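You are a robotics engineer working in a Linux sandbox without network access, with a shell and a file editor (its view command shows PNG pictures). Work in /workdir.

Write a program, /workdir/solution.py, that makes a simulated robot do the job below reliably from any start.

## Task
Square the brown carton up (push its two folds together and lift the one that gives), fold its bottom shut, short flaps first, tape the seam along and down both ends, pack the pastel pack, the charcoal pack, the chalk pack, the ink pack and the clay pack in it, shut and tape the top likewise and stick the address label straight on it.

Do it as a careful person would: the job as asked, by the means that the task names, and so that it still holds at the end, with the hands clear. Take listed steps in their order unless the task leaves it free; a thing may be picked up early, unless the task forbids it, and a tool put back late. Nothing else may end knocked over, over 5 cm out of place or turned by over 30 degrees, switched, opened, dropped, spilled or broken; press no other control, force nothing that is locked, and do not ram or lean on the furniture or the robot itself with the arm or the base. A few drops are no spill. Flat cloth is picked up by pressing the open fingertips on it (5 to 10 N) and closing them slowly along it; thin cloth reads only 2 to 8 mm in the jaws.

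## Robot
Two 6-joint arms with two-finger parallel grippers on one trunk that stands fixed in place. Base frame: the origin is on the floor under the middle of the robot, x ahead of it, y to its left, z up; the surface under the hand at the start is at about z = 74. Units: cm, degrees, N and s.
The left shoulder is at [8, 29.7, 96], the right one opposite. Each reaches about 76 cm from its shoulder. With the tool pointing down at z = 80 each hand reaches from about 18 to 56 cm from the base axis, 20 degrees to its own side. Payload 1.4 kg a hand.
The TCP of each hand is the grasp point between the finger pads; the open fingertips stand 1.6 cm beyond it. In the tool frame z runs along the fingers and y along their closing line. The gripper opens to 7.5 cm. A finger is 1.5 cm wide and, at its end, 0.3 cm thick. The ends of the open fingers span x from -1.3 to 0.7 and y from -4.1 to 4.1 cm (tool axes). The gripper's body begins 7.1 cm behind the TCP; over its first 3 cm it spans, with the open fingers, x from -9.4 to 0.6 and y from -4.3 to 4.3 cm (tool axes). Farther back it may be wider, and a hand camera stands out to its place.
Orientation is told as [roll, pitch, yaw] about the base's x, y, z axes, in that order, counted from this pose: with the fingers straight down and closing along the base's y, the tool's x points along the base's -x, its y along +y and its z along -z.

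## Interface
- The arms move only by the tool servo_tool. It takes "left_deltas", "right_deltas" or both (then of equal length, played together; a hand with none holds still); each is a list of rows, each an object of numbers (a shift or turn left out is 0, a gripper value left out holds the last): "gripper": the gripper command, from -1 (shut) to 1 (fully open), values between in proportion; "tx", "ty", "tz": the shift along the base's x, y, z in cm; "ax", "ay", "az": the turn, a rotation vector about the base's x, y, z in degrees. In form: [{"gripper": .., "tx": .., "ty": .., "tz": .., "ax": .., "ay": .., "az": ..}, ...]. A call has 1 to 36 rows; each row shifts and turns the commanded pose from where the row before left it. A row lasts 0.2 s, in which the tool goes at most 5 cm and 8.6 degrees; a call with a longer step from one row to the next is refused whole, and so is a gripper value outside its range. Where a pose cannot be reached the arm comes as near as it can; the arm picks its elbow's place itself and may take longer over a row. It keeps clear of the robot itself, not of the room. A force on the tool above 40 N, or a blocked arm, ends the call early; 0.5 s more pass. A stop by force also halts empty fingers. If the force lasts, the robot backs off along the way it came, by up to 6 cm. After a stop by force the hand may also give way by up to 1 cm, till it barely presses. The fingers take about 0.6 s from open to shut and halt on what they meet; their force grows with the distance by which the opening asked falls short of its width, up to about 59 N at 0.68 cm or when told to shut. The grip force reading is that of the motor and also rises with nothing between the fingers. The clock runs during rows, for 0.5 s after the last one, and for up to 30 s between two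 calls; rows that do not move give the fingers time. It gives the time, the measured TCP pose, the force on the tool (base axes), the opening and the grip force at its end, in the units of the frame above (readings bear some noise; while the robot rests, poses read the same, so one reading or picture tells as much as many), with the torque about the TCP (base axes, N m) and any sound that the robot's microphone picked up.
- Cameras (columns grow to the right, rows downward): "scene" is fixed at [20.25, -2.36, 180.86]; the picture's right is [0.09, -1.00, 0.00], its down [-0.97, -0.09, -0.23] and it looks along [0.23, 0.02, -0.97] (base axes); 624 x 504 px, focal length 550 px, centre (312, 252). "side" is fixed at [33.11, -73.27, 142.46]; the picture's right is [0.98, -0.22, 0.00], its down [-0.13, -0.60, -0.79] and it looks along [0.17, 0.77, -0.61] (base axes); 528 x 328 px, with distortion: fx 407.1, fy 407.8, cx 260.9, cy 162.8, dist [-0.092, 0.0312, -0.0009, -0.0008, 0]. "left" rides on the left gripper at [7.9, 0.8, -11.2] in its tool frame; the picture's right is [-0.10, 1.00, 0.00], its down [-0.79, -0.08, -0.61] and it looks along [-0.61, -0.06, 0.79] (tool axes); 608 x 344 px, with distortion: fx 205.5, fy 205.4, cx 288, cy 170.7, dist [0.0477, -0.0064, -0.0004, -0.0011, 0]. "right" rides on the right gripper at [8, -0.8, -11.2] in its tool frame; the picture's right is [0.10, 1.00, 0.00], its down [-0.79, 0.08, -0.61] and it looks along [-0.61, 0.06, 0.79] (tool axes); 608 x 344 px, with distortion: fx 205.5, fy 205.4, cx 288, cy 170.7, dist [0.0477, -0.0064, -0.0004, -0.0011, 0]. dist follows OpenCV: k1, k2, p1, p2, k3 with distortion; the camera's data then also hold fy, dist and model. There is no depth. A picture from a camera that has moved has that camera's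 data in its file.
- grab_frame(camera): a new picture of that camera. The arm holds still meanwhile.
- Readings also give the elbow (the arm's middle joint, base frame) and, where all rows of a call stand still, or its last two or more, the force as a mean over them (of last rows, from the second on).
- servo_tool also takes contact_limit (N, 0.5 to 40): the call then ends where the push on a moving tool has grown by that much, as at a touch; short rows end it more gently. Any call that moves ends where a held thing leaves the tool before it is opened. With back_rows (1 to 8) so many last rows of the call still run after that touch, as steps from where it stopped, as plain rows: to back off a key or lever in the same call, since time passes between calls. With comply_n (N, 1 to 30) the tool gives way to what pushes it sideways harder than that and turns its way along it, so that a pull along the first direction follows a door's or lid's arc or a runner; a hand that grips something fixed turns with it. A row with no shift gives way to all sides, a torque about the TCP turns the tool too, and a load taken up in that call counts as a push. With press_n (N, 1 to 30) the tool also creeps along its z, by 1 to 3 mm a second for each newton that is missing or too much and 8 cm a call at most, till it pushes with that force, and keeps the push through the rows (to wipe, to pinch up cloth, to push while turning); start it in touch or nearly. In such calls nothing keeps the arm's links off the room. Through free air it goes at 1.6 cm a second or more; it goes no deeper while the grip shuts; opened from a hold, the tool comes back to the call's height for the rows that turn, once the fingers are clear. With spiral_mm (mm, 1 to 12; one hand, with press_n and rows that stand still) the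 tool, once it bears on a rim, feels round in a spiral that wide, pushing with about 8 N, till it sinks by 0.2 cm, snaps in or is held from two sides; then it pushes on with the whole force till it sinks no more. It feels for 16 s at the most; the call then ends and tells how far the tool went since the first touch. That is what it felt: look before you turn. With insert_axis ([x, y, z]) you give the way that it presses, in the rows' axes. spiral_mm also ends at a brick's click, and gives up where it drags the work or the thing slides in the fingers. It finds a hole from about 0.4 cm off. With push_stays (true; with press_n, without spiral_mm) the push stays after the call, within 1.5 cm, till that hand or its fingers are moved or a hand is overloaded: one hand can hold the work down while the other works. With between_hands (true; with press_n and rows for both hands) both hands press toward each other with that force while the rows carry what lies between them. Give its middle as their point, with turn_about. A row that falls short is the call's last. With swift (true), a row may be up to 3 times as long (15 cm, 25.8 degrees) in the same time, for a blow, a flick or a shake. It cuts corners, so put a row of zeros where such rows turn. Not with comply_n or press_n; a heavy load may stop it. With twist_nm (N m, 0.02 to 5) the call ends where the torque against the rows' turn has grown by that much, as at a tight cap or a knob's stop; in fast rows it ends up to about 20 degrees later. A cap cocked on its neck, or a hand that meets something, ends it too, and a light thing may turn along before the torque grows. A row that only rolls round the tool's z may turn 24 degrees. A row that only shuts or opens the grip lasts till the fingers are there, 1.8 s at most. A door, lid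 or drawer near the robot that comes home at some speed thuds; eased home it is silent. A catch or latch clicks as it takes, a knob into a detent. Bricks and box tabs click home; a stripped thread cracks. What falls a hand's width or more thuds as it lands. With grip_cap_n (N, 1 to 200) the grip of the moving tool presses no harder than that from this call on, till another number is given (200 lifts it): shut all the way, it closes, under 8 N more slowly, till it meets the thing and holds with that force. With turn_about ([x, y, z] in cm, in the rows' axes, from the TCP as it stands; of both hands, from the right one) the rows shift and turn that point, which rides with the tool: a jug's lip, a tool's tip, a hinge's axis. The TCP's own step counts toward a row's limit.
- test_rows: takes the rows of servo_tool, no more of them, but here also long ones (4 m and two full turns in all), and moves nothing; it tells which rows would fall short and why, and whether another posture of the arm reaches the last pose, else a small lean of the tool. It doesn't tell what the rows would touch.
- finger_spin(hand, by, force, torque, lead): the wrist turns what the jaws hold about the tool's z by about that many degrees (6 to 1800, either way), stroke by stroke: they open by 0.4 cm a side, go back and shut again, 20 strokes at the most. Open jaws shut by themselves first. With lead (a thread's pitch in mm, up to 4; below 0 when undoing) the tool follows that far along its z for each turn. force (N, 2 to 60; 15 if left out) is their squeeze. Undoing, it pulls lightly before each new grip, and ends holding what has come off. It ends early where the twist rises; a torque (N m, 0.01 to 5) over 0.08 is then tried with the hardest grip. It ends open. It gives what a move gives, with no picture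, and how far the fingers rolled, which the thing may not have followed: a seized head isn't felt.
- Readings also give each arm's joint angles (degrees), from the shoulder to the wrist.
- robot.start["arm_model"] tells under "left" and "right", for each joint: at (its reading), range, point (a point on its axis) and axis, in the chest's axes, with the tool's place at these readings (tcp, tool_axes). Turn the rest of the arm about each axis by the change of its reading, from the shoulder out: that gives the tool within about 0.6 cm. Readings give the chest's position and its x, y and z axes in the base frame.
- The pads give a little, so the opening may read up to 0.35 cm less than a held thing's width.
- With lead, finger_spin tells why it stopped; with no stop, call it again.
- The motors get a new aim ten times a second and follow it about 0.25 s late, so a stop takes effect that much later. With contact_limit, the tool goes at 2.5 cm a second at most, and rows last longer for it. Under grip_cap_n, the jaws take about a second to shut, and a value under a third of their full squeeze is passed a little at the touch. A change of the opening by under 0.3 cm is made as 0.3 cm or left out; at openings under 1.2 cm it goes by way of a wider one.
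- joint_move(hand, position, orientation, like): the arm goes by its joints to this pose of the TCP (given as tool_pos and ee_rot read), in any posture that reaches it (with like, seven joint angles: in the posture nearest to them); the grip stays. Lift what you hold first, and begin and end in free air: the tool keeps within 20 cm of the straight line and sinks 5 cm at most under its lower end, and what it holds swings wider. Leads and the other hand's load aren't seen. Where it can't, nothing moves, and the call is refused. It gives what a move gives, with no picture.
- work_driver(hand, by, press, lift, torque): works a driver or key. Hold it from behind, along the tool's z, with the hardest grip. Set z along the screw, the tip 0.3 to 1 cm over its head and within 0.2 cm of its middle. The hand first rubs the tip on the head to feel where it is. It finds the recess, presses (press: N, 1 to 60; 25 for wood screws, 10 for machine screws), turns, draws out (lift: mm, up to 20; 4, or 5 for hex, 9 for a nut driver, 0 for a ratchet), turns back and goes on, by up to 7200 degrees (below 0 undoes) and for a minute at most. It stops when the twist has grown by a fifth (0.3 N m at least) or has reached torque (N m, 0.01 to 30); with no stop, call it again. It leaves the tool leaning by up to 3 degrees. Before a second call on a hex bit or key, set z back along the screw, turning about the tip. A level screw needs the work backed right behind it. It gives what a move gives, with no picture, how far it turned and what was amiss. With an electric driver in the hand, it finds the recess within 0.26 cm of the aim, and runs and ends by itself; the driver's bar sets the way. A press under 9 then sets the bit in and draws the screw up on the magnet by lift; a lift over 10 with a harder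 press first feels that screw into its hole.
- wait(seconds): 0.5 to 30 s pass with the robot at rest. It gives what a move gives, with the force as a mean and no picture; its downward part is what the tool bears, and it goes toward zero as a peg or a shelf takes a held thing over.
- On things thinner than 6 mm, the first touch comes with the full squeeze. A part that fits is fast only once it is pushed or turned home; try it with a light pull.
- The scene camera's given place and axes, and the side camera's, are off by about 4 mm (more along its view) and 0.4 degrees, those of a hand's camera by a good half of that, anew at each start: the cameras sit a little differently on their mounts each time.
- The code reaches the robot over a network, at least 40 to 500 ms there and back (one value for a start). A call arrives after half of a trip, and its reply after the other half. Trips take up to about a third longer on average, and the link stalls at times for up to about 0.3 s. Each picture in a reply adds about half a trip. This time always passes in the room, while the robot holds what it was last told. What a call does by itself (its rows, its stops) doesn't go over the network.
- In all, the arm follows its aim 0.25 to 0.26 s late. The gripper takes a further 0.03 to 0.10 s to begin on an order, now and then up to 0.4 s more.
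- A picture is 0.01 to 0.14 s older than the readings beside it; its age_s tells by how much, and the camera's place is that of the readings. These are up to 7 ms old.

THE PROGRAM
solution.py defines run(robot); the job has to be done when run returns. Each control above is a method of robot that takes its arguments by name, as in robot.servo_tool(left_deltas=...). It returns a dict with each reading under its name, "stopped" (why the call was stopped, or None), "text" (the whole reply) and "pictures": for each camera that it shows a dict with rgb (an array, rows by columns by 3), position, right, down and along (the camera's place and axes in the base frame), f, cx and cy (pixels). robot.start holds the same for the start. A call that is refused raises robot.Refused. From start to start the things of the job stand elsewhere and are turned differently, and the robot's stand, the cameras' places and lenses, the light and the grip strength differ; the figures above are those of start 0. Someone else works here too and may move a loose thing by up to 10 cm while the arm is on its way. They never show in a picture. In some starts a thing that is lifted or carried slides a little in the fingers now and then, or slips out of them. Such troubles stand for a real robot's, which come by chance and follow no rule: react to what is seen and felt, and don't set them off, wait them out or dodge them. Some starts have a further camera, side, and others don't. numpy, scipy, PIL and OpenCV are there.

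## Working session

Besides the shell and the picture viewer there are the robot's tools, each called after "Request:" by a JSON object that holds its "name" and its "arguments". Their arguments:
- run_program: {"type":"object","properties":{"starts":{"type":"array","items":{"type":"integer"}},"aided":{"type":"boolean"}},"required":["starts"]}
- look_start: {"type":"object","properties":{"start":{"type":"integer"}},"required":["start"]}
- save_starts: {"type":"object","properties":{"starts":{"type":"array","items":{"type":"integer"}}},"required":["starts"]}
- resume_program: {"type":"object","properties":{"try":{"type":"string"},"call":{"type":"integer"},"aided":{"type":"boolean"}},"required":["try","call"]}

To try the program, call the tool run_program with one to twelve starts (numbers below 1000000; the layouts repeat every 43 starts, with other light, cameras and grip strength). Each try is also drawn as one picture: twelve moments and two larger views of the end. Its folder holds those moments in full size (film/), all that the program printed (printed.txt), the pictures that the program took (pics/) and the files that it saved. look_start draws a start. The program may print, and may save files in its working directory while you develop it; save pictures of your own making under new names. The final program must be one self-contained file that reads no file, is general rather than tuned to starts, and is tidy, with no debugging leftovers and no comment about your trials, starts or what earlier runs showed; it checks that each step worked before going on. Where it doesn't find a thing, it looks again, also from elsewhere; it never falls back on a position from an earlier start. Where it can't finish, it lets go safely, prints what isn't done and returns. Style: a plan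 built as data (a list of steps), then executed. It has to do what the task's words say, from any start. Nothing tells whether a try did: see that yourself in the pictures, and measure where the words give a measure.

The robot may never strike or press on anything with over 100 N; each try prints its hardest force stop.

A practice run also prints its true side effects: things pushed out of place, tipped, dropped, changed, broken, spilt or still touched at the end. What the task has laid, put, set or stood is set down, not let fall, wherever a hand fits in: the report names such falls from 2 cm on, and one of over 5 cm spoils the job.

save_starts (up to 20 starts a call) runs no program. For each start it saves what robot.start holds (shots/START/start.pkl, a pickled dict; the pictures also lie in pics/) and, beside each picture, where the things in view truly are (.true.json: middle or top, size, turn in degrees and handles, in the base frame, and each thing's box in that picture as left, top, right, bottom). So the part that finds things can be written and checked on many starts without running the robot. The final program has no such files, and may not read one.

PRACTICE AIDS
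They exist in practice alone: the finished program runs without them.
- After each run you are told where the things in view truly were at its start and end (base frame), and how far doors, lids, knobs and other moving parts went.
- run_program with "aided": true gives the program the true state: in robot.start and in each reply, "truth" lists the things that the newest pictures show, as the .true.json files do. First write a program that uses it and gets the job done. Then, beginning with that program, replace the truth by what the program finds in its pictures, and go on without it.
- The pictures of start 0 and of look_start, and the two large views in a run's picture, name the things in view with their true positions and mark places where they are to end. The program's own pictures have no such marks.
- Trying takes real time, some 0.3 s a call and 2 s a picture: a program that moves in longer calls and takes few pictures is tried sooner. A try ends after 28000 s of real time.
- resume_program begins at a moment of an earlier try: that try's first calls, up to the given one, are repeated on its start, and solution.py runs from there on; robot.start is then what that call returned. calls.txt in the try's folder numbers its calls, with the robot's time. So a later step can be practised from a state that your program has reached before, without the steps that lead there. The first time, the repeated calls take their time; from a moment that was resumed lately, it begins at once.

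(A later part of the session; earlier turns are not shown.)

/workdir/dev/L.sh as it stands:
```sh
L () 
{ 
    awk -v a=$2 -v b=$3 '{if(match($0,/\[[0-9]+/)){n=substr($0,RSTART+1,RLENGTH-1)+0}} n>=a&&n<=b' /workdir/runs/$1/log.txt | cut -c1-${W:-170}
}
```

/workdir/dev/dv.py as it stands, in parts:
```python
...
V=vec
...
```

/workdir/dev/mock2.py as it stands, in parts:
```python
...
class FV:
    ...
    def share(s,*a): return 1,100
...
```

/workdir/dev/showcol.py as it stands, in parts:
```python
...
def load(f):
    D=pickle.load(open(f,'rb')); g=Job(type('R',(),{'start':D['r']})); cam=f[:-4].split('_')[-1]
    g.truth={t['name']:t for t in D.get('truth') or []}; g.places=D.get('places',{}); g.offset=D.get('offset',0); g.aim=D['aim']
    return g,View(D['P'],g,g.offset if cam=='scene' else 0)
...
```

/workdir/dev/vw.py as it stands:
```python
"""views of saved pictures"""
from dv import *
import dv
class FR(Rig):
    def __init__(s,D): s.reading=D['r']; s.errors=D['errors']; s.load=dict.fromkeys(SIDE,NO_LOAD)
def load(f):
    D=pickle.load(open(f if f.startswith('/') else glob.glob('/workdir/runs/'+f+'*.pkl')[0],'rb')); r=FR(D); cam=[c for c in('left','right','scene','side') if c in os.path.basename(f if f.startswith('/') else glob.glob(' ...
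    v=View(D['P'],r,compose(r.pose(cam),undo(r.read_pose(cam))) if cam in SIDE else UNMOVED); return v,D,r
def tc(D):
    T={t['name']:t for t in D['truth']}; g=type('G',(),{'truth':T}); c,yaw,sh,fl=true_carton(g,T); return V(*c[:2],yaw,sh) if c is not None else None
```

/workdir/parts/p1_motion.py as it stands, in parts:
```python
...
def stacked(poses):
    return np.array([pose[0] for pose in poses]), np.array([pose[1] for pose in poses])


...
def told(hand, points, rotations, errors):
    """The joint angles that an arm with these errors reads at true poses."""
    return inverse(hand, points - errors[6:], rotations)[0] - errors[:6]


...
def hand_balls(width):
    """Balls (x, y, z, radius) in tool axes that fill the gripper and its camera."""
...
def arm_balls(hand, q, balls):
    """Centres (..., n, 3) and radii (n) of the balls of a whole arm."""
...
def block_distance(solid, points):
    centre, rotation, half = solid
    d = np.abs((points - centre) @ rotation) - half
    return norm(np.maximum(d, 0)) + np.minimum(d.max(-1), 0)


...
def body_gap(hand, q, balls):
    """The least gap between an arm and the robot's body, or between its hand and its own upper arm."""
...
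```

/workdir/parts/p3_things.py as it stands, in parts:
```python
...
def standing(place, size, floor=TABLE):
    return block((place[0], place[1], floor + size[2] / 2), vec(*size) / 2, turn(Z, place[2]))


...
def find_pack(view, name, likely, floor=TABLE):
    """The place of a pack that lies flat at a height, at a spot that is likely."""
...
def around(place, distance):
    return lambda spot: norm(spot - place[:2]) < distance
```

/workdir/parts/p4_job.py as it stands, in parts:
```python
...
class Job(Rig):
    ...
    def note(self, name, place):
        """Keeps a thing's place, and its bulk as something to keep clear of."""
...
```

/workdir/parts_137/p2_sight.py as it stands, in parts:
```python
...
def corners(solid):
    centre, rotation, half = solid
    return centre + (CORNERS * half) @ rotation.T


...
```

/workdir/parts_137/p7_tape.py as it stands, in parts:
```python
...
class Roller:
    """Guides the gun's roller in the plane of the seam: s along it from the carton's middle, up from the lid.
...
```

```bash
cd /workdir; . dev/L.sh; L 138_start66 742 770 | cut -c1-180; echo; L 138_start66 326 354 | cut -c1-150; grep errors runs/138_start{66,68,75}/log.txt runs/137_start60/log.txt
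```

```text
[742 t1065] seek carton [38.8 -0.1 97.4 89.4] err [ 0.5  0.1 -0.6] shear 91 bb90 fb90 lb90
[745 t1065] berth clay None | s 0.3 b -3.7 z [79.7, 82.1] yaw -90 tilt 0
[746 t1065] seek clay None 
CHECKPOINT 19 call 746 t 1065.4
===== 20 fold the top's right short flap
[747 t1065] seek carton [38.8 -0.1 97.4 89.2] err [ 0.5  0.1 -0.6] shear 91 bb90 fb90 lb90
[749 t1071] seek carton [38.9 -0.1 97.4 89.1] err [ 0.6  0.1 -0.6] shear 91 lb90
[752 t1075] hold left 0.3 | c [38.3 -0.2 79.2] yaw 98 shear 91 lb90 rb90
[756 t1082] right 23 25 6.3 -0.4 6 0.7 0.3 
[757 t1084] right 35 37 6.0 -0.3 6.5 0.5 0.2 
[758 t1086] right 47 55 5.8 0.0 7.0 0.4 0.3 
[759 t1088] right 65 72 5.6 -0.2 6.7 0.4 0.1 
[760 t1089] right 82 84 5.3 -0.1 6.6 0.5 0.1 
[761 t1090] right 94 102 5.4 -0.3 7.1 0.7 0.0 
[762 t1091] right 112 123 5.8 -0.5 6.9 0.9 -0.0 
[763 t1092] right 133 150 6.4 -0.5 6.3 0.9 -0.1 
[764 t1093] right 160 169 6.3 -0.5 4.9 0.6 -0.1 
[767 t1098] bent [173.6   6.3  -0.4] | c [38.4 -0.5 79.2] yaw 98 shear 91 bb90 fb90 lb90 lt170
   !! [768] ['right hand out of reach, approached as far as the arm can: row 6 (row 6: the arm would meet the other arm; short by 0.5 cm and 0.0 degrees)']
TROUBLE [768] Failed fold_short:173 > finish:151 > line:276 > follow:273 > play:238
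Could not fold the top's right short flap: the move was stopped: out of reach
===== 20 fold the top's right short flap

[326 t520] roller [ 8.6  1.2 38.   0.  -5. ] [7.4 1.4 1.5] 0.7 None | true [ 6.4  1.  -0.6 34.6] F [ 1.3 -3.3  1.1]
[328 t521] roller [ 9.4  1.2 38.   0.  -5. ] [8.2 1.4 1.5] 0.8 None | true [ 7.4  1.  -0.5 34.6] F [ 1.6 -2.6  1.3]
   SOUND [329] heard: rip
[330 t523] roller [10.2  1.2 38.   0.  -5. ] [9.  1.4 1.5] 0.8 None | true [ 8.1  1.  -0.6 34.6] F [ 0.2 -3.7  1.2]
[332 t524] roller [11.   1.2 38.   0.  -5. ] [9.7 1.4 1.5] 0.8 None | true [ 8.8  1.1 -0.8 34. ] F [ 1.5 -3.9  1. ]
   SOUND [333] heard: rip
[334 t525] roller [11.8  1.2 38.   0.  -5. ] [10.4  1.4  1.6] 0.8 None | true [ 9.5  1.1 -0.7 34.1] F [ 1.9 -2.4  1.5]
[336 t527] roller [12.6  1.2 38.   0.  -5. ] [11.3  1.4  1.6] 0.8 None | true [10.4  1.  -0.7 34.6] F [ 0.6 -3.1  0.8]
   !! [337] ["right hand out of reach, approached as far as the arm can: row 2 (row 2: the arm would meet the robot's body; short by 0.3 cm and 0.0 de
[338 t528] roller [13.4  1.2 38.   0.  -5. ] [11.8  1.5  1.6] 0.7 None | true [10.9  1.1 -0.7 34.1] F [ 2.2 -3.6  1.2]
   !! [339] ["right hand out of reach, approached as far as the arm can: row 1 (row 1: the arm would meet the robot's body; short by 0.4 cm and 0.0 de
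   !! [340] ["right hand out of reach, approached as far as the arm can: row 1 (row 1: the arm would meet the robot's body; short by 0.4 cm and 0.0 de
[341 t530] roller [14.2  1.2 38.   0.  -5. ] [11.8  1.5  1.6] 0.7 None | true [11.   1.  -0.7 34.6] F [ 1.2 -3.   2.4]
   !! [342] ["right hand out of reach, approached as far as the arm can: row 1 (row 1: the arm would meet the robot's body; short by 0.4 cm and 0.0 de
   !! [343] ["right hand out of reach, approached as far as the arm can: row 1 (row 1: the arm would meet the robot's body; short by 0.4 cm and 0.0 de
[344 t533] roller [15.   1.2 38.   0.  -5. ] [11.8  1.5  1.6] 0.7 None | true [11.   1.  -0.7 34.6] F [ 0.9 -2.8  1.2]
   !! [345] ["right hand out of reach, approached as far as the arm can: row 1 (row 1: the arm would meet the robot's body; short by 0.4 cm and 0.0 de
   !! [346] ["right hand out of reach, approached as far as the arm can: row 1 (row 1: the arm would meet the robot's body; short by 0.4 cm and 0.0 de
[347 t535] roller [15.8  1.2 38.   0.  -5. ] [11.9  1.5  1.6] 0.7 None | true [11.   1.  -0.7 34.6] F [ 1.1 -2.8  1.7]
   !! [348] ["right hand out of reach, approached as far as the arm can: row 1 (row 1: the arm would meet the robot's body; short by 0.4 cm and 0.0 de
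   !! [349] ["right hand out of reach, approached as far as the arm can: row 1 (row 1: the arm would meet the robot's body; short by 0.4 cm and 0.0 de
[350 t537] roller [16.6  1.2 38.   0.  -5. ] [11.9  1.4  1.6] 0.7 None | true [11.   1.1 -0.6 34.4] F [ 1.5 -3.8  1.4]
[352 t539] roller [13.5  0.8 38. ] [9.7 1.6 2. ] 0.7 None | true [ 9.2  1.1  0.  34.6] F [-1.1  1.9  0.1]
   SOUND [353] heard: rip
[354 t541] roller [12.8 -0.6 38.  -4. ] [6.  1.5 0.4] 0.7 None | true [ 5.7  1.1 -1.4 30.2] F [-1.4  3.8  0. ]
TROUBLE [354] Failed tape:264 > tape_down_second_end:238
Could not tape the bottom: the roller slipped back over the edge
runs/138_start66/log.txt:[20 t43] errors [ 0.3 -0.4  0.7 -0.1  1.2 -1.5  0.7 -0.2 -0.2] 88.3 
runs/138_start66/log.txt:[38 t77] errors [-0.9  0.4 -0.1  3.  -1.   5.   1.3 -0.3  0.1] 85.2 
runs/138_start68/log.txt:[20 t42] errors [ 0.2 -0.2 -0.  -0.5  1.4 -0.6  0.2  0.5 -0. ] 75.0 
runs/138_start68/log.txt:[38 t72] errors [-0.2 -0.1  0.2  1.  -0.4 -1.5  1.1  0.8 -0.1] 77.7 
runs/138_start75/log.txt:[20 t46] errors [ 0.5 -0.2  0.5 -0.8  2.3  0.9  0.9 -2.1 -0. ] 84.3 
runs/138_start75/log.txt:[38 t84] errors [-0.6  0.4  0.2 -0.5 -0.2  1.6  1.2 -1.5 -0.2] 81.7 
runs/137_start60/log.txt:[20 t40] errors [ 0.1 -0.5  1.1  2.3  1.4  3.1  1.4 -0.8 -0.3] 85.1 
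runs/137_start60/log.txt:[38 t74] errors [-0.4  0.6  0.5  3.4 -0.4 -3.7  1.6 -0.2  0.1] 83.9 
```

```bash
cd /workdir; . dev/L.sh; L 138_start66 270 300 | grep -E "seek carton|sight" | cut -c1-150; L 138_start68 760 848 | grep -E "seek carton|sight|^\[8[3-4]" | cut -c1-150;  L 138_start75 270 345 | grep -E "seek carton|sight|^\[3(3[4-9]|4)" | cut -c1-150; cat > dev/t2.py <<'EOF'
from dv import *
import re
def look(run,ck,call,steps):
    g,_=pickle.load(open('/workdir/runs/%s/ck_%02d.pkl'%(run,ck),'rb'))
    L=[l for l in open('/workdir/runs/%s/log.txt'%run) if re.match(r'\[(\d+) ',l) and int(re.match(r'\[(\d+) ',l)[1])<call]
    c=[l for l in L if 'seek carton [' in l][-1]; p=V(*map(float,re.search(r'carton \[([^\]]+)\]',c)[1].split()))
    g.note('carton',p); r=Roller(g); r.offset=float([l for l in L if 'sight' in l][-1].split()[-1]); r.lag=float([l for l in L if 'roller' in l][-1].split('None')[0].split()[-1])
    print(run,p,r.offset,r.lag,g.work)
    for st in steps:
        a=r.aim(*st); q=told('right',*stacked([a]),g.errors['right'])[0]; c,rad=arm_balls('right',q,hand_balls(2.2))
        d={k:block_distance(s,c)-rad for k,s in BODY.items()}; k=min(d,key=lambda k:d[k].min())
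        print(' ',st,body_gap('right',q,hand_balls(2.2)).round(1),k,d[k].min().round(1),d[k].argmin(),c[d[k].argmin()].round(1),q.round())
look('138_start66',11,337,[(s,1.2,t,0,-5) for t in (38,44) for s in (11,12.6,13.4,14.2)])
look('138_start68',23,837,[(s,1.2,t,0,-5) for t in (38,44) for s in (11,12.6,13.4,14.2)])
look('138_start75',11,338,[(s,1.2,t,0,-5) for t in (38,44) for s in (11,12.6,13.4,14.2)])
EOF
cd dev; python3 t2.py
```

```text
[274 t453] seek carton [ 39.6  -0.4 152.8  90.4] 
[276 t462] sight -1.7 -0.7 
[768 t1019] seek carton [ 41.1  -0.3 151.2  92.5] err [0.6 0.8 2.2] shear 87 bb90 bt90 fb90 ft91 rt93
[770 t1028] sight 0.1 -0.7 
[805 t1060] sight 0.3 -0.1 
[808 t1063] sight 0.1 0.1 
[811 t1065] sight 0.3 0.1 
[830 t1084] roller [12.6  1.2 38.   0.  -5. ] [11.1  1.7 -0.6] 1.0 None | true [ 9.6  1.  -0.4 34.6] F [ 1.5 -3.8  1.7]
[832 t1085] roller [13.4  1.2 38.   0.  -5. ] [11.9  1.7 -0.5] 1.0 None | true [10.5  1.1 -0.3 34.4] F [ 1.7 -2.3  1.7]
[834 t1086] roller [14.2  1.2 38.   0.  -5. ] [13.8  0.9 -0.2] 0.9 None | true [13.4 -1.2  0.3 38.9] F [ 0.5 -2.1 -2.6]
[836 t1087] roller [15.   1.2 38.   0.  -5. ] [16.1 -2.  -0.7] 0.6 None | true [15.  -3.  -0.  40.9] F [ 0.5 -2.4 -4.1]
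[275 t506] seek carton [ 39.6   0.2 152.1  90. ] err [ 1.  -1.6  0.1] shear 89 bb91 fb91 lb99 rb99
[277 t517] sight -0.8 -0.7 
[312 t561] sight -0.8 -0.8 
[315 t565] sight -0.4 -0.8 
[318 t569] sight -0.3 -0.6 
[335 t594] roller [11.8  1.2 38.   0.  -5. ] [11.6  0.2  0.3] 1.1 None | true [13.5 -1.9  0.5 40. ] F [ 0.  -1.3 -0.2]
[337 t596] roller [12.6  1.2 38.   0.  -5. ] [13.8 -2.5 -0.1] 0.9 None | true [14.1 -2.4  0.3 40. ] F [ 1.4 -2.5 -4.9]
[339 t597] roller [13.2 -0.  38. ] [13.7 -2.  -0.1] 1.1 None | true [13.9 -1.9  0.3 38.7] F [ 0.7 -3.4 -3.9]
[341 t600] roller [12.5 -1.4 38.  -4. ] [11.9 -1.7 -0.5] 1.2 None | true [12.6 -1.6 -0.1 36.6] F [-2.1  1.2 -2.8]
[343 t602] roller [12.5 -1.4 38.  -9. ] [11.6 -1.9 -0.6] 1.8 None | true [12.8 -2.1 -0.1 37.4] F [-5.9  1.  -3.3]
[345 t604] roller [ 12.5  -2.8  38.  -10. ] [11.5 -3.  -0.4] 2.2 None | true [12.5 -3.   0.  36.7] F [-7.7  3.4 -2.5]
138_start66 [ 39.6  -0.4 152.8  90.4] -1.9 0.8 [40.5  0. ]
  (11, 1.2, 38, 0, -5) 2.8 body mast 2.8 4 [  4.9  -1.2 116.3] [ 92.   5. 113.  -7. 136. -40.]
  (12.6, 1.2, 38, 0, -5) 1.6 body mast 1.6 4 [  3.7  -0.5 116.4] [ 94.   7. 110.  -6. 138. -39.]
  (13.4, 1.2, 38, 0, -5) 1.0 body mast 1.0 4 [  3.1  -0.1 116.5] [ 95.   8. 109.  -5. 139. -38.]
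  (14.2, 1.2, 38, 0, -5) 0.4 body mast 0.4 4 [  2.5   0.3 116.5] [ 97.   9. 108.  -4. 140. -38.]
  (11, 1.2, 44, 0, -5) 4.5 body mast 4.5 4 [  6.6  -2.2 118.4] [ 89.   2. 111.  -1. 131. -35.]
  (12.6, 1.2, 44, 0, -5) 3.3 body mast 3.3 4 [  5.4  -1.4 118.5] [ 91.   4. 109.   0. 133. -34.]
  (13.4, 1.2, 44, 0, -5) 2.7 body mast 2.7 4 [  4.8  -1.  118.6] [ 92.   4. 108.   1. 134. -33.]
  (14.2, 1.2, 44, 0, -5) 2.1 body mast 2.1 4 [  4.2  -0.6 118.6] [ 93.   5. 107.   1. 135. -33.]
138_start68 [ 41.1  -0.3 151.2  92.5] 0.1 0.6 [40.5  0. ]
  (11, 1.2, 38, 0, -5) 3.8 body mast 3.8 4 [  5.9  -3.1 109.1] [ 90.   7. 128. -22. 135. -34.]
  (12.6, 1.2, 38, 0, -5) 2.7 body mast 2.7 4 [  4.8  -2.3 109.2] [ 92.   9. 126. -21. 138. -32.]
  (13.4, 1.2, 38, 0, -5) 2.1 body mast 2.1 4 [  4.2  -1.8 109.3] [ 94.  10. 124. -20. 139. -31.]
  (14.2, 1.2, 38, 0, -5) 1.5 body mast 1.5 4 [  3.6  -1.4 109.3] [ 95.  11. 123. -19. 140. -31.]
  (11, 1.2, 44, 0, -5) 5.5 body right 5.5 7 [  6.2 -27.3 109.2] [ 87.   3. 127. -16. 130. -29.]
  (12.6, 1.2, 44, 0, -5) 4.4 body mast 4.4 4 [  6.4  -3.3 111.3] [ 89.   4. 125. -15. 132. -28.]
  (13.4, 1.2, 44, 0, -5) 3.8 body mast 3.8 4 [  5.9  -2.9 111.4] [ 90.   5. 124. -14. 134. -27.]
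  (14.2, 1.2, 44, 0, -5) 3.2 body mast 3.2 4 [  5.3  -2.5 111.4] [ 91.   6. 123. -14. 135. -26.]
138_start75 [ 39.6   0.2 152.1  90. ] -0.6 0.9 [40.5  0. ]
  (11, 1.2, 38, 0, -5) 2.6 body mast 2.6 4 [  4.7  -0.  116.8] [ 92.   7. 109.  -2. 136. -36.]
  (12.6, 1.2, 38, 0, -5) 1.4 body mast 1.4 4 [  3.5   0.8 116.9] [ 95.   9. 106.  -0. 138. -35.]
  (13.4, 1.2, 38, 0, -5) 0.9 body mast 0.9 4 [  3.    1.2 117. ] [ 96.  10. 105.   0. 139. -34.]
  (14.2, 1.2, 38, 0, -5) 0.3 body mast 0.3 4 [  2.4   1.6 117. ] [ 97.  11. 104.   1. 140. -33.]
  (11, 1.2, 44, 0, -5) 4.3 body mast 4.3 4 [  6.4  -1.  118.9] [ 89.   4. 107.   4. 131. -31.]
  (12.6, 1.2, 44, 0, -5) 3.1 body mast 3.1 4 [  5.2  -0.3 119. ] [ 91.   6. 105.   5. 133. -30.]
  (13.4, 1.2, 44, 0, -5) 2.5 body mast 2.5 4 [  4.6   0.1 119.1] [ 93.   7. 104.   6. 134. -29.]
  (14.2, 1.2, 44, 0, -5) 2.0 body mast 2.0 4 [  4.1   0.5 119.2] [ 94.   8. 103.   7. 135. -29.]
```

```bash
cd /workdir; . dev/L.sh; L 138_start62 785 816 | cut -c1-150; echo;  L 138_start63 835 942 | grep -v "seam \[" | cut -c1-150
```

```text
[785 t1216] roller [-11.6   0.3  73.1   6.    3. ] [-11.5  -0.5   2. ] -0.7 None | true [-12.3  -3.3  -0.5  73.7] F [ 5.7 -2.7 -6.9]
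[787 t1217] roller [-11.6   1.5  71.7   4.5   3. ] [-11.5   0.7   2. ] -0.8 None | true [-12.6  -2.   -0.6  71.5] F [ 3.1 -0.8 -6.9]
   SOUND [788] heard: rip
[789 t1219] roller [-11.6   2.7  71.    4.5   3. ] [-11.5   2.    2. ] -0.9 None | true [-12.6  -0.8  -0.5  71.2] F [ 4.3 -2.3 -6.5]
[791 t1221] roller [-11.6   3.9  71.    4.5   3. ] [-10.7   3.7   2.3] -0.9 None | true [-11.4   1.1  -0.1  72.2] F [ 1.4 -2.2 -3.5]
   SOUND [792] heard: snap
[793 t1226] roller [-15.5  -5.5  76. ] [-14.1  -5.5   1.3] -1.3 None | true [-14.2  -8.1  -1.   78.1] F [-0.2 -0.3 -2.5]
[795 t1230] roller [-12.6  -5.5  76.    7. ] [-11.6  -6.5   2.9] 0.7 None | true [-12.6  -9.1   0.2  77.6] F [ 9.3 -2.8 -2.2]
[797 t1232] roller [-11.6  -4.5  76.    6.    3. ] [-11.7  -5.4   3.3] 0.4 None | true [-12.4  -8.2   0.4  77.6] F [ 9.4 -2.1 -5.1]
   SOUND [798] heard: rip
[799 t1234] roller [-11.6  -3.3  76.    6.    3. ] [-11.7  -3.7   3.6] -0.2 None | true [-12.4  -6.5   0.9  76.2] F [ 5.6 -2.5 -5.1]
[801 t1235] roller [-11.6  -2.1  75.6   6.    3. ] [-11.6  -2.9   3.3] -0.9 None | true [-12.5  -5.6   0.7  75.5] F [ 5.2 -2.5 -6.5]
   SOUND [802] heard: snap, rip
[803 t1237] roller [-11.6  -0.9  74.6   6.    3. ] [-11.6  -1.7   3.1] -1.0 None | true [-12.4  -4.4   0.6  74.9] F [ 5.  -3.1 -6.9]
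   SOUND [804] heard: rip
[805 t1239] roller [-11.6   0.3  73.2   6.    3. ] [-11.5  -0.4   3.3] -0.8 None | true [-12.3  -3.1   0.7  73.7] F [ 4.3 -3.3 -7. ]
[807 t1240] roller [-11.6   1.5  71.6   4.5   3. ] [-11.5   0.6   3.3] -0.9 None | true [-12.5  -2.2   0.7  72. ] F [ 4.  -2.2 -6.8]
   SOUND [808] heard: rip
[809 t1242] roller [-11.6   2.7  71.    4.5   3. ] [-11.5   2.    3.3] -1.0 None | true [-12.6  -0.7   0.8  71. ] F [ 3.8 -1.5 -6.7]
[811 t1244] roller [-11.6   3.9  71.    4.5   3. ] [-10.6   3.8   3.7] -1.0 None | true [-11.2   1.2   1.4  72.4] F [ 2.  -2.2 -3.6]
[813 t1247] roller [-9.6  1.2 69.   0.  -5. ] [-11.6  -0.    0.1] -1.4 None | true [-12.5  -2.3  -2.7  67. ] F [ 3.3 -1.5 -3. ]
   SOUND [814] heard: snap
[815 t1249] roller [-8.   1.2 69.   0.5 -5. ] [-11.6  -1.3  -1.1] -1.4 None | true [-12.7  -3.4  -4.3  65.8] F [ 8.6 -1.1 -2. ]
TROUBLE [815] Failed tape:260 > tape_up_first_end:211
Could not tape the top: the roller did not get over the first edge
===== 24 tape the top

[836 t1150] roller [-12.1  -0.6  74.4   6.    3. ] [-12.3  -1.4   1.8] -1.1 None | true [-12.3  -1.7   1.7  74.4] F [ 6.6 -2.8 -6.7]
[838 t1152] roller [-12.1   0.6  72.8   4.5   3. ] [-12.3  -0.1   2. ] -0.9 None | true [-12.2  -0.3   2.   72.9] F [ 4.8 -1.7 -6.7]
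[840 t1153] roller [-12.1   1.8  71.1   4.5   3. ] [-7.8  1.6  3. ] -1.0 None | true [-7.4  1.2  3.6 76.2] F [ 1.5  1.1 -3. ]
[842 t1156] roller [-10.1   1.2  69.    0.   -5. ] [-9.   1.3  1.6] -1.0 None | true [-8.7  1.1  1.9 70.6] F [1.4 0.6 5.8]
[844 t1157] roller [-8.3  1.2 69.   0.5 -5. ] [-8.4  1.3  1.7] -0.7 None | true [-8.1  1.2  1.8 68.9] F [2.7 1.  5. ]
[846 t1158] roller [-6.4  1.2 69.   0.5 -5. ] [-6.7  1.3  1.8] -0.6 None | true [-6.6  1.1  1.9 68.1] F [3.  0.3 2.9]
   SOUND [847] heard: snap
[848 t1160] roller [-4.6  1.2 69.   0.5 -5. ] [-4.9  1.3  1.8] -0.6 None | true [-4.9  1.1  1.9 68.1] F [3.4 0.8 3.3]
[852 t1167] roller [-1.   1.2 62.   0.5 -5. ] [-0.5  1.3  2.1] -0.6 None | true [-0.4  1.2  1.9 62.6] F [2.3 1.3 3. ]
[853 t1167] sight -0.7 -1.5 
[855 t1169] roller [ 2.5  1.2 55.   0.5 -5. ] [3.3 1.3 1.6] -0.9 None | true [ 3.2  1.1  1.4 55.6] F [1.5 2.5 3.1]
[856 t1169] sight -0.7 -1.2 
[858 t1172] roller [ 6.   1.2 48.   0.5 -5. ] [6.9 1.2 1.2] -0.9 None | true [ 6.8  1.   1.  48.9] F [1.3 2.5 2.7]
[859 t1172] sight -1.4 -1.0 
   route left [859] clearance [ 2.3  2.6  3.6  4.7  4.7  3.3  2.4  1.6  0.4 -0.2 -0.8]
[864 t1182] roller [ 7.   1.2 38.   0.  -5. ] [7.7 1.1 1. ] -0.7 None | true [ 7.6  1.1  0.8 38.6] F [1.3 1.1 3. ]
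[866 t1184] roller [ 7.8  1.2 38.   0.  -5. ] [8.1 1.1 0.9] -0.3 None | true [ 7.8  1.1  0.5 37.4] F [ 0.7 -1.2  2.3]
[868 t1185] roller [ 8.6  1.2 38.   0.  -5. ] [8.5 1.1 0.9] 0.1 None | true [ 8.2  1.1  0.6 36.8] F [ 0.5 -2.2  1.5]
[870 t1186] roller [ 9.4  1.2 38.   0.  -5. ] [9.  1.1 0.9] 0.3 None | true [ 8.9  1.   0.7 36.6] F [ 0.8 -2.8  0.7]
[872 t1187] roller [10.2  1.2 38.   0.  -5. ] [9.7 1.1 0.9] 0.4 None | true [ 9.4  1.1  0.6 36. ] F [ 0.2 -2.4  0.2]
[874 t1188] roller [11.   1.2 38.   0.  -5. ] [10.5  1.1  1. ] 0.5 None | true [10.2  1.   0.7 36. ] F [ 0.9 -2.8  2.1]
[876 t1189] roller [11.8  1.2 38.   0.  -5. ] [11.3  1.1  1. ] 0.4 None | true [11.1  1.1  0.7 36. ] F [ 0.6 -3.5  0.5]
[878 t1190] roller [12.6  1.2 38.   0.  -5. ] [13.9 -2.4 -0.1] 0.4 None | true [13.8 -2.7  0.1 39.9] F [ 0.8 -1.7 -3.2]
[880 t1192] roller [12.9  0.4 38. ] [13.7 -1.3  1.1] 1.5 None | true [13.4 -1.4  1.1 38.2] F [ 0.6 -2.  -4.1]
[882 t1193] roller [12.2 -1.  38.  -4. ] [12.4 -0.8  1.2] 0.9 None | true [12.8 -1.2  1.4 37.2] F [-3.1  1.  -1.9]
   SOUND [883] heard: rip
[884 t1195] roller [12.2 -1.  38.  -9. ] [12.1 -0.8  1.1] 0.5 None | true [12.7 -1.3  1.2 37.4] F [-7.4  2.8 -1.8]
   SOUND [885] heard: rip
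[886 t1196] roller [ 12.2  -2.4  38.  -10. ] [12.  -2.1  1. ] 0.4 None | true [12.7 -2.5  1.1 37.4] F [-7.7  3.2 -1.6]
[888 t1197] roller [ 12.2  -4.1  38.  -10. ] [12.  -3.6  1. ] 0.4 None | true [12.7 -4.   1.2 37.5] F [-7.9  3.3 -1. ]
   SOUND [889] heard: rip, snap, rip
[890 t1199] roller [ 12.2  -5.7  38.  -10. ] [12.1 -5.2  1.1] 0.3 None | true [12.7 -5.6  1.2 37.5] F [-8.5  3.5 -1.9]
   SOUND [891] heard: snap
[892 t1201] roller [12.2 -5.5 55.  -7. ] [12.1 -5.5  1.6] 0.3 None | true [12.9 -5.9  1.4 52.9] F [-8.4  2.4 -3.2]
[894 t1203] roller [13.8 -5.  57. ] [14.  -6.6  0.3] -0.3 None | true [14.2 -7.1 -0.1 56.7] F [ 0.3 -0.2 -7.1]
[895 t1203] cut | c [42.1 -0.3 79.2] yaw 157 shear 87 bt90 fb90 ft46 lt96 rb90 rt92
[897 t1206] anchor off | c [42.1 -0.3 79.2] yaw 157 shear 87 bt74 fb90 ft46 lt96 rb90 rt92
[899 t1209] aside | c [42.1 -0.3 79.2] yaw 157 shear 87 bt73 fb90 ft46 lt96 rb90 rt92
[901 t1211] roller [ 8.3  8.  45. ] [10.1  5.   1.2] 0.7 None | true [10.6  4.5  1.2 47.2] F [-1.3  0.3 -6.6]
[902 t1211] gun off | c [43.2 -0.2 79.2] yaw 154 shear 87 bt48 fb90 ft46 lt96 rb90 rt92
[908 t1225] seek carton [ 50.6  -5.6 152.7  92.1] err [ 0.4 -0.1  1.7] shear 87 fb90 ft51 lt96 rb90 rt92
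CHECKPOINT 24 call 908 t 1225.4
===== 25 check the top's tape
[909 t1225] seek carton [ 50.7  -5.6 152.6  91.9] err [ 0.5 -0.1  1.6] shear 87 fb90 ft51 lt96 rb90 rt92
   route right [910] clearance [ 3.   3.8  3.8  3.7  3.6  3.5  3.5  3.6  2.8  0.7 -0.9]
[912 t1237] seek carton [ 50.6  -5.6 152.6  91.6] err [ 0.4 -0.1  1.6] shear 87 bt53 fb90 ft51 lt96 rb90 rt92
[918 t1247] seek carton [ 41.8  -0.7 113.5  92.6] err [ 0.4 -0.1  2.5] shear 87 bt53 fb90 ft53 lb90 lt96 rb90 rt92
[918 t1247] steer 53.6 False 25 [ 42.5   0.  112. ] [ 42.5   0.  112. ] [ 41.8  -0.7 113.5] 
[920 t1249] seek carton [ 41.7  -0.6 112.7  91.5] err [ 0.4 -0.   1.7] shear 87 bt53 fb90 ft53 lb90 lt96 rb90 rt92
[923 t1256] seek carton [ 41.7  -0.7 112.8  91.5] err [ 0.4 -0.1  1.8] shear 87 bt53 fb90 ft53 lb90 lt96 rb90 rt92
[929 t1265] seek carton [42.2 -0.3 75.3 93.8] err [ 0.2 -0.3  2.3] shear 87 bt53 fb90 ft53 lb90 lt96 rb90 rt92
[929 t1265] steer 42 False 10 [42.5  0.  80. ] [42.5  0.  80. ] [42.2 -0.3 75.3] 
[931 t1267] seek carton [42.5 -0.3 76.7 93.7] err [ 0.2 -0.3  2.7] shear 87 bt53 fb90 ft53 lb90 lt96 rb90 rt92
[931 t1267] steer 42 False 10 [42.5  0.  80. ] [42.7  0.2 83.7] [42.5 -0.3 76.7] 
[933 t1268] seek carton [42.8 -0.  78.6 93.4] err [ 0.2 -0.1  2.6] shear 87 bt53 fb90 ft53 lb90 lt96 rb90 rt92
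[933 t1268] steer 42 False 10 [42.5  0.  80. ] [42.7  0.4 86.3] [42.8 -0.  78.6] 
[935 t1271] seek carton [42.5  0.1 79.6 93.4] err [ 0.2 -0.1  1.6] shear 87 bt53 fb90 ft53 lb90 lt96 rb90 rt92
[937 t1274] left [55. 52. 52. 52. 51. 56. 55. 55. 52.] 
[939 t1277] right [ 2.  4.  3.  5. 42. 41. 42. 43. 48.] 
[940 t1277] tape [  3.7  -0.   -1.8  -7.4 -35.1 -55.9 -55.   -4.4  -3.9  -4.3] 
TROUBLE [940] Failed check_tape:301
Could not check the top's tape: the tape does not cover the right end
===== 24 tape the top
```

```bash
cd /workdir; cat dev/cmap.py | head -30; cat > dev/t2.py <<'EOF'
from vw import *
import re
PAL=np.array([(60,120,200),(150,150,150),(140,90,40),(255,140,0),(255,255,0),(255,0,0),(0,200,0),(0,0,255),(0,0,0),(255,255,255),(255,0,255)],np.uint8)
ims=[]
for run in sorted(glob.glob('/workdir/runs/138_start*')):
    calls=[int(re.match(r'\[(\d+)',l)[1]) for l in open(run+'/log.txt') if 'carton from the hand' in l]
    out=[]
    for f in sorted(glob.glob(run+'/p*_s1[568]_left.pkl')):
        D=pickle.load(open(f,'rb'))
        if D['n'] not in calls: continue
        v,D,r=load(f); c=D['places']['carton']; box=[corners(standing(c,(20,13,6),75))]
        n=v.share(box,'dark')[1]
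        out.append(f[-12:-9]+' '+' '.join('%d'%(v.share(box,col)[0]*n/45) for col,_ in PACKS.values())+' '+''.join('+' if find_pack(v,k,around(c,11),BERTHS[k][2]) is not None else '-' for k in list(PACKS)[:3]))
        if run[-2:] in('67','70') and 's15' not in f: ims.append(np.hstack([v.rgb,PAL[v.colours]]))
    print(run[-2:],' | '.join(out))
cv2.imwrite('/workdir/v/m.png',np.vstack(ims)[:,:,::-1])
EOF
cd dev; export OMP_NUM_THREADS=1; python3 t2.py; grep -n "BERTHS\[name\]\[" ../parts/p8*
```

```text
from vw import *
PAL=np.array([(120,170,220),(128,128,128),(140,90,40),(255,140,0),(255,255,0),(255,0,0),(0,200,0),(0,0,255),(30,30,30),(255,255,255),(255,0,255)],np.uint8)
ims=[]
for f in sys.argv[2:]:
    v,D,r=load(f); im=v.rgb.copy()
    if 'flat' in D['places']:
        m=v.outline(flat_shape(D['places']['flat'])); c,_=cv2.findContours(m,cv2.RETR_LIST,cv2.CHAIN_APPROX_NONE); cv2.drawContours(im,c,-1,(255,0,0),1)
    ims.append(np.hstack([im,PAL[v.colours]]))
W=max(i.shape[1] for i in ims)
cv2.imwrite(sys.argv[1],np.vstack([np.pad(i,((0,0),(0,W-i.shape[1]),(0,0))) for i in ims])[:,:,::-1])
62 s15 95 0 0 0 0 --- | s16 76 25 0 0 1 ++- | s18 57 22 43 17 2 +++
63 s15 80 4 0 0 0 --- | s16 39 48 0 0 0 +-- | s18 26 23 36 29 2 +++
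65 s15 54 0 0 0 6 --- | s16 41 36 0 0 0 +-- | s18 27 19 35 41 2 -++
66 s15 112 0 0 0 0 --- | s16 77 66 0 0 5 --- | s18 56 30 42 29 5 -++
67 s15 119 0 0 0 0 --- | s16 68 92 0 0 1 ---
68 s15 92 0 0 0 0 --- | s16 51 58 0 0 0 +-- | s18 39 17 38 43 0 +-+
70 s15 68 2 0 0 0 +-- | s16 46 79 0 0 4 ---
71 
72 s15 99 0 0 0 0 --- | s16 49 60 0 0 0 +-- | s18 40 14 47 19 0 +-+
74 s15 199 0 0 0 0 --- | s16 153 77 0 0 1 --- | s18 111 19 40 26 4 ---
75 s15 169 0 0 0 0 +-- | s16 119 85 0 0 0 --- | s18 117 16 42 31 3 +-+
76 s15 107 0 0 0 0 --- | s16 58 86 0 0 1 --- | s18 45 24 42 23 3 +++
242:    place = find_pack(job.view(), name, around(carton, 11), BERTHS[name][1])
```

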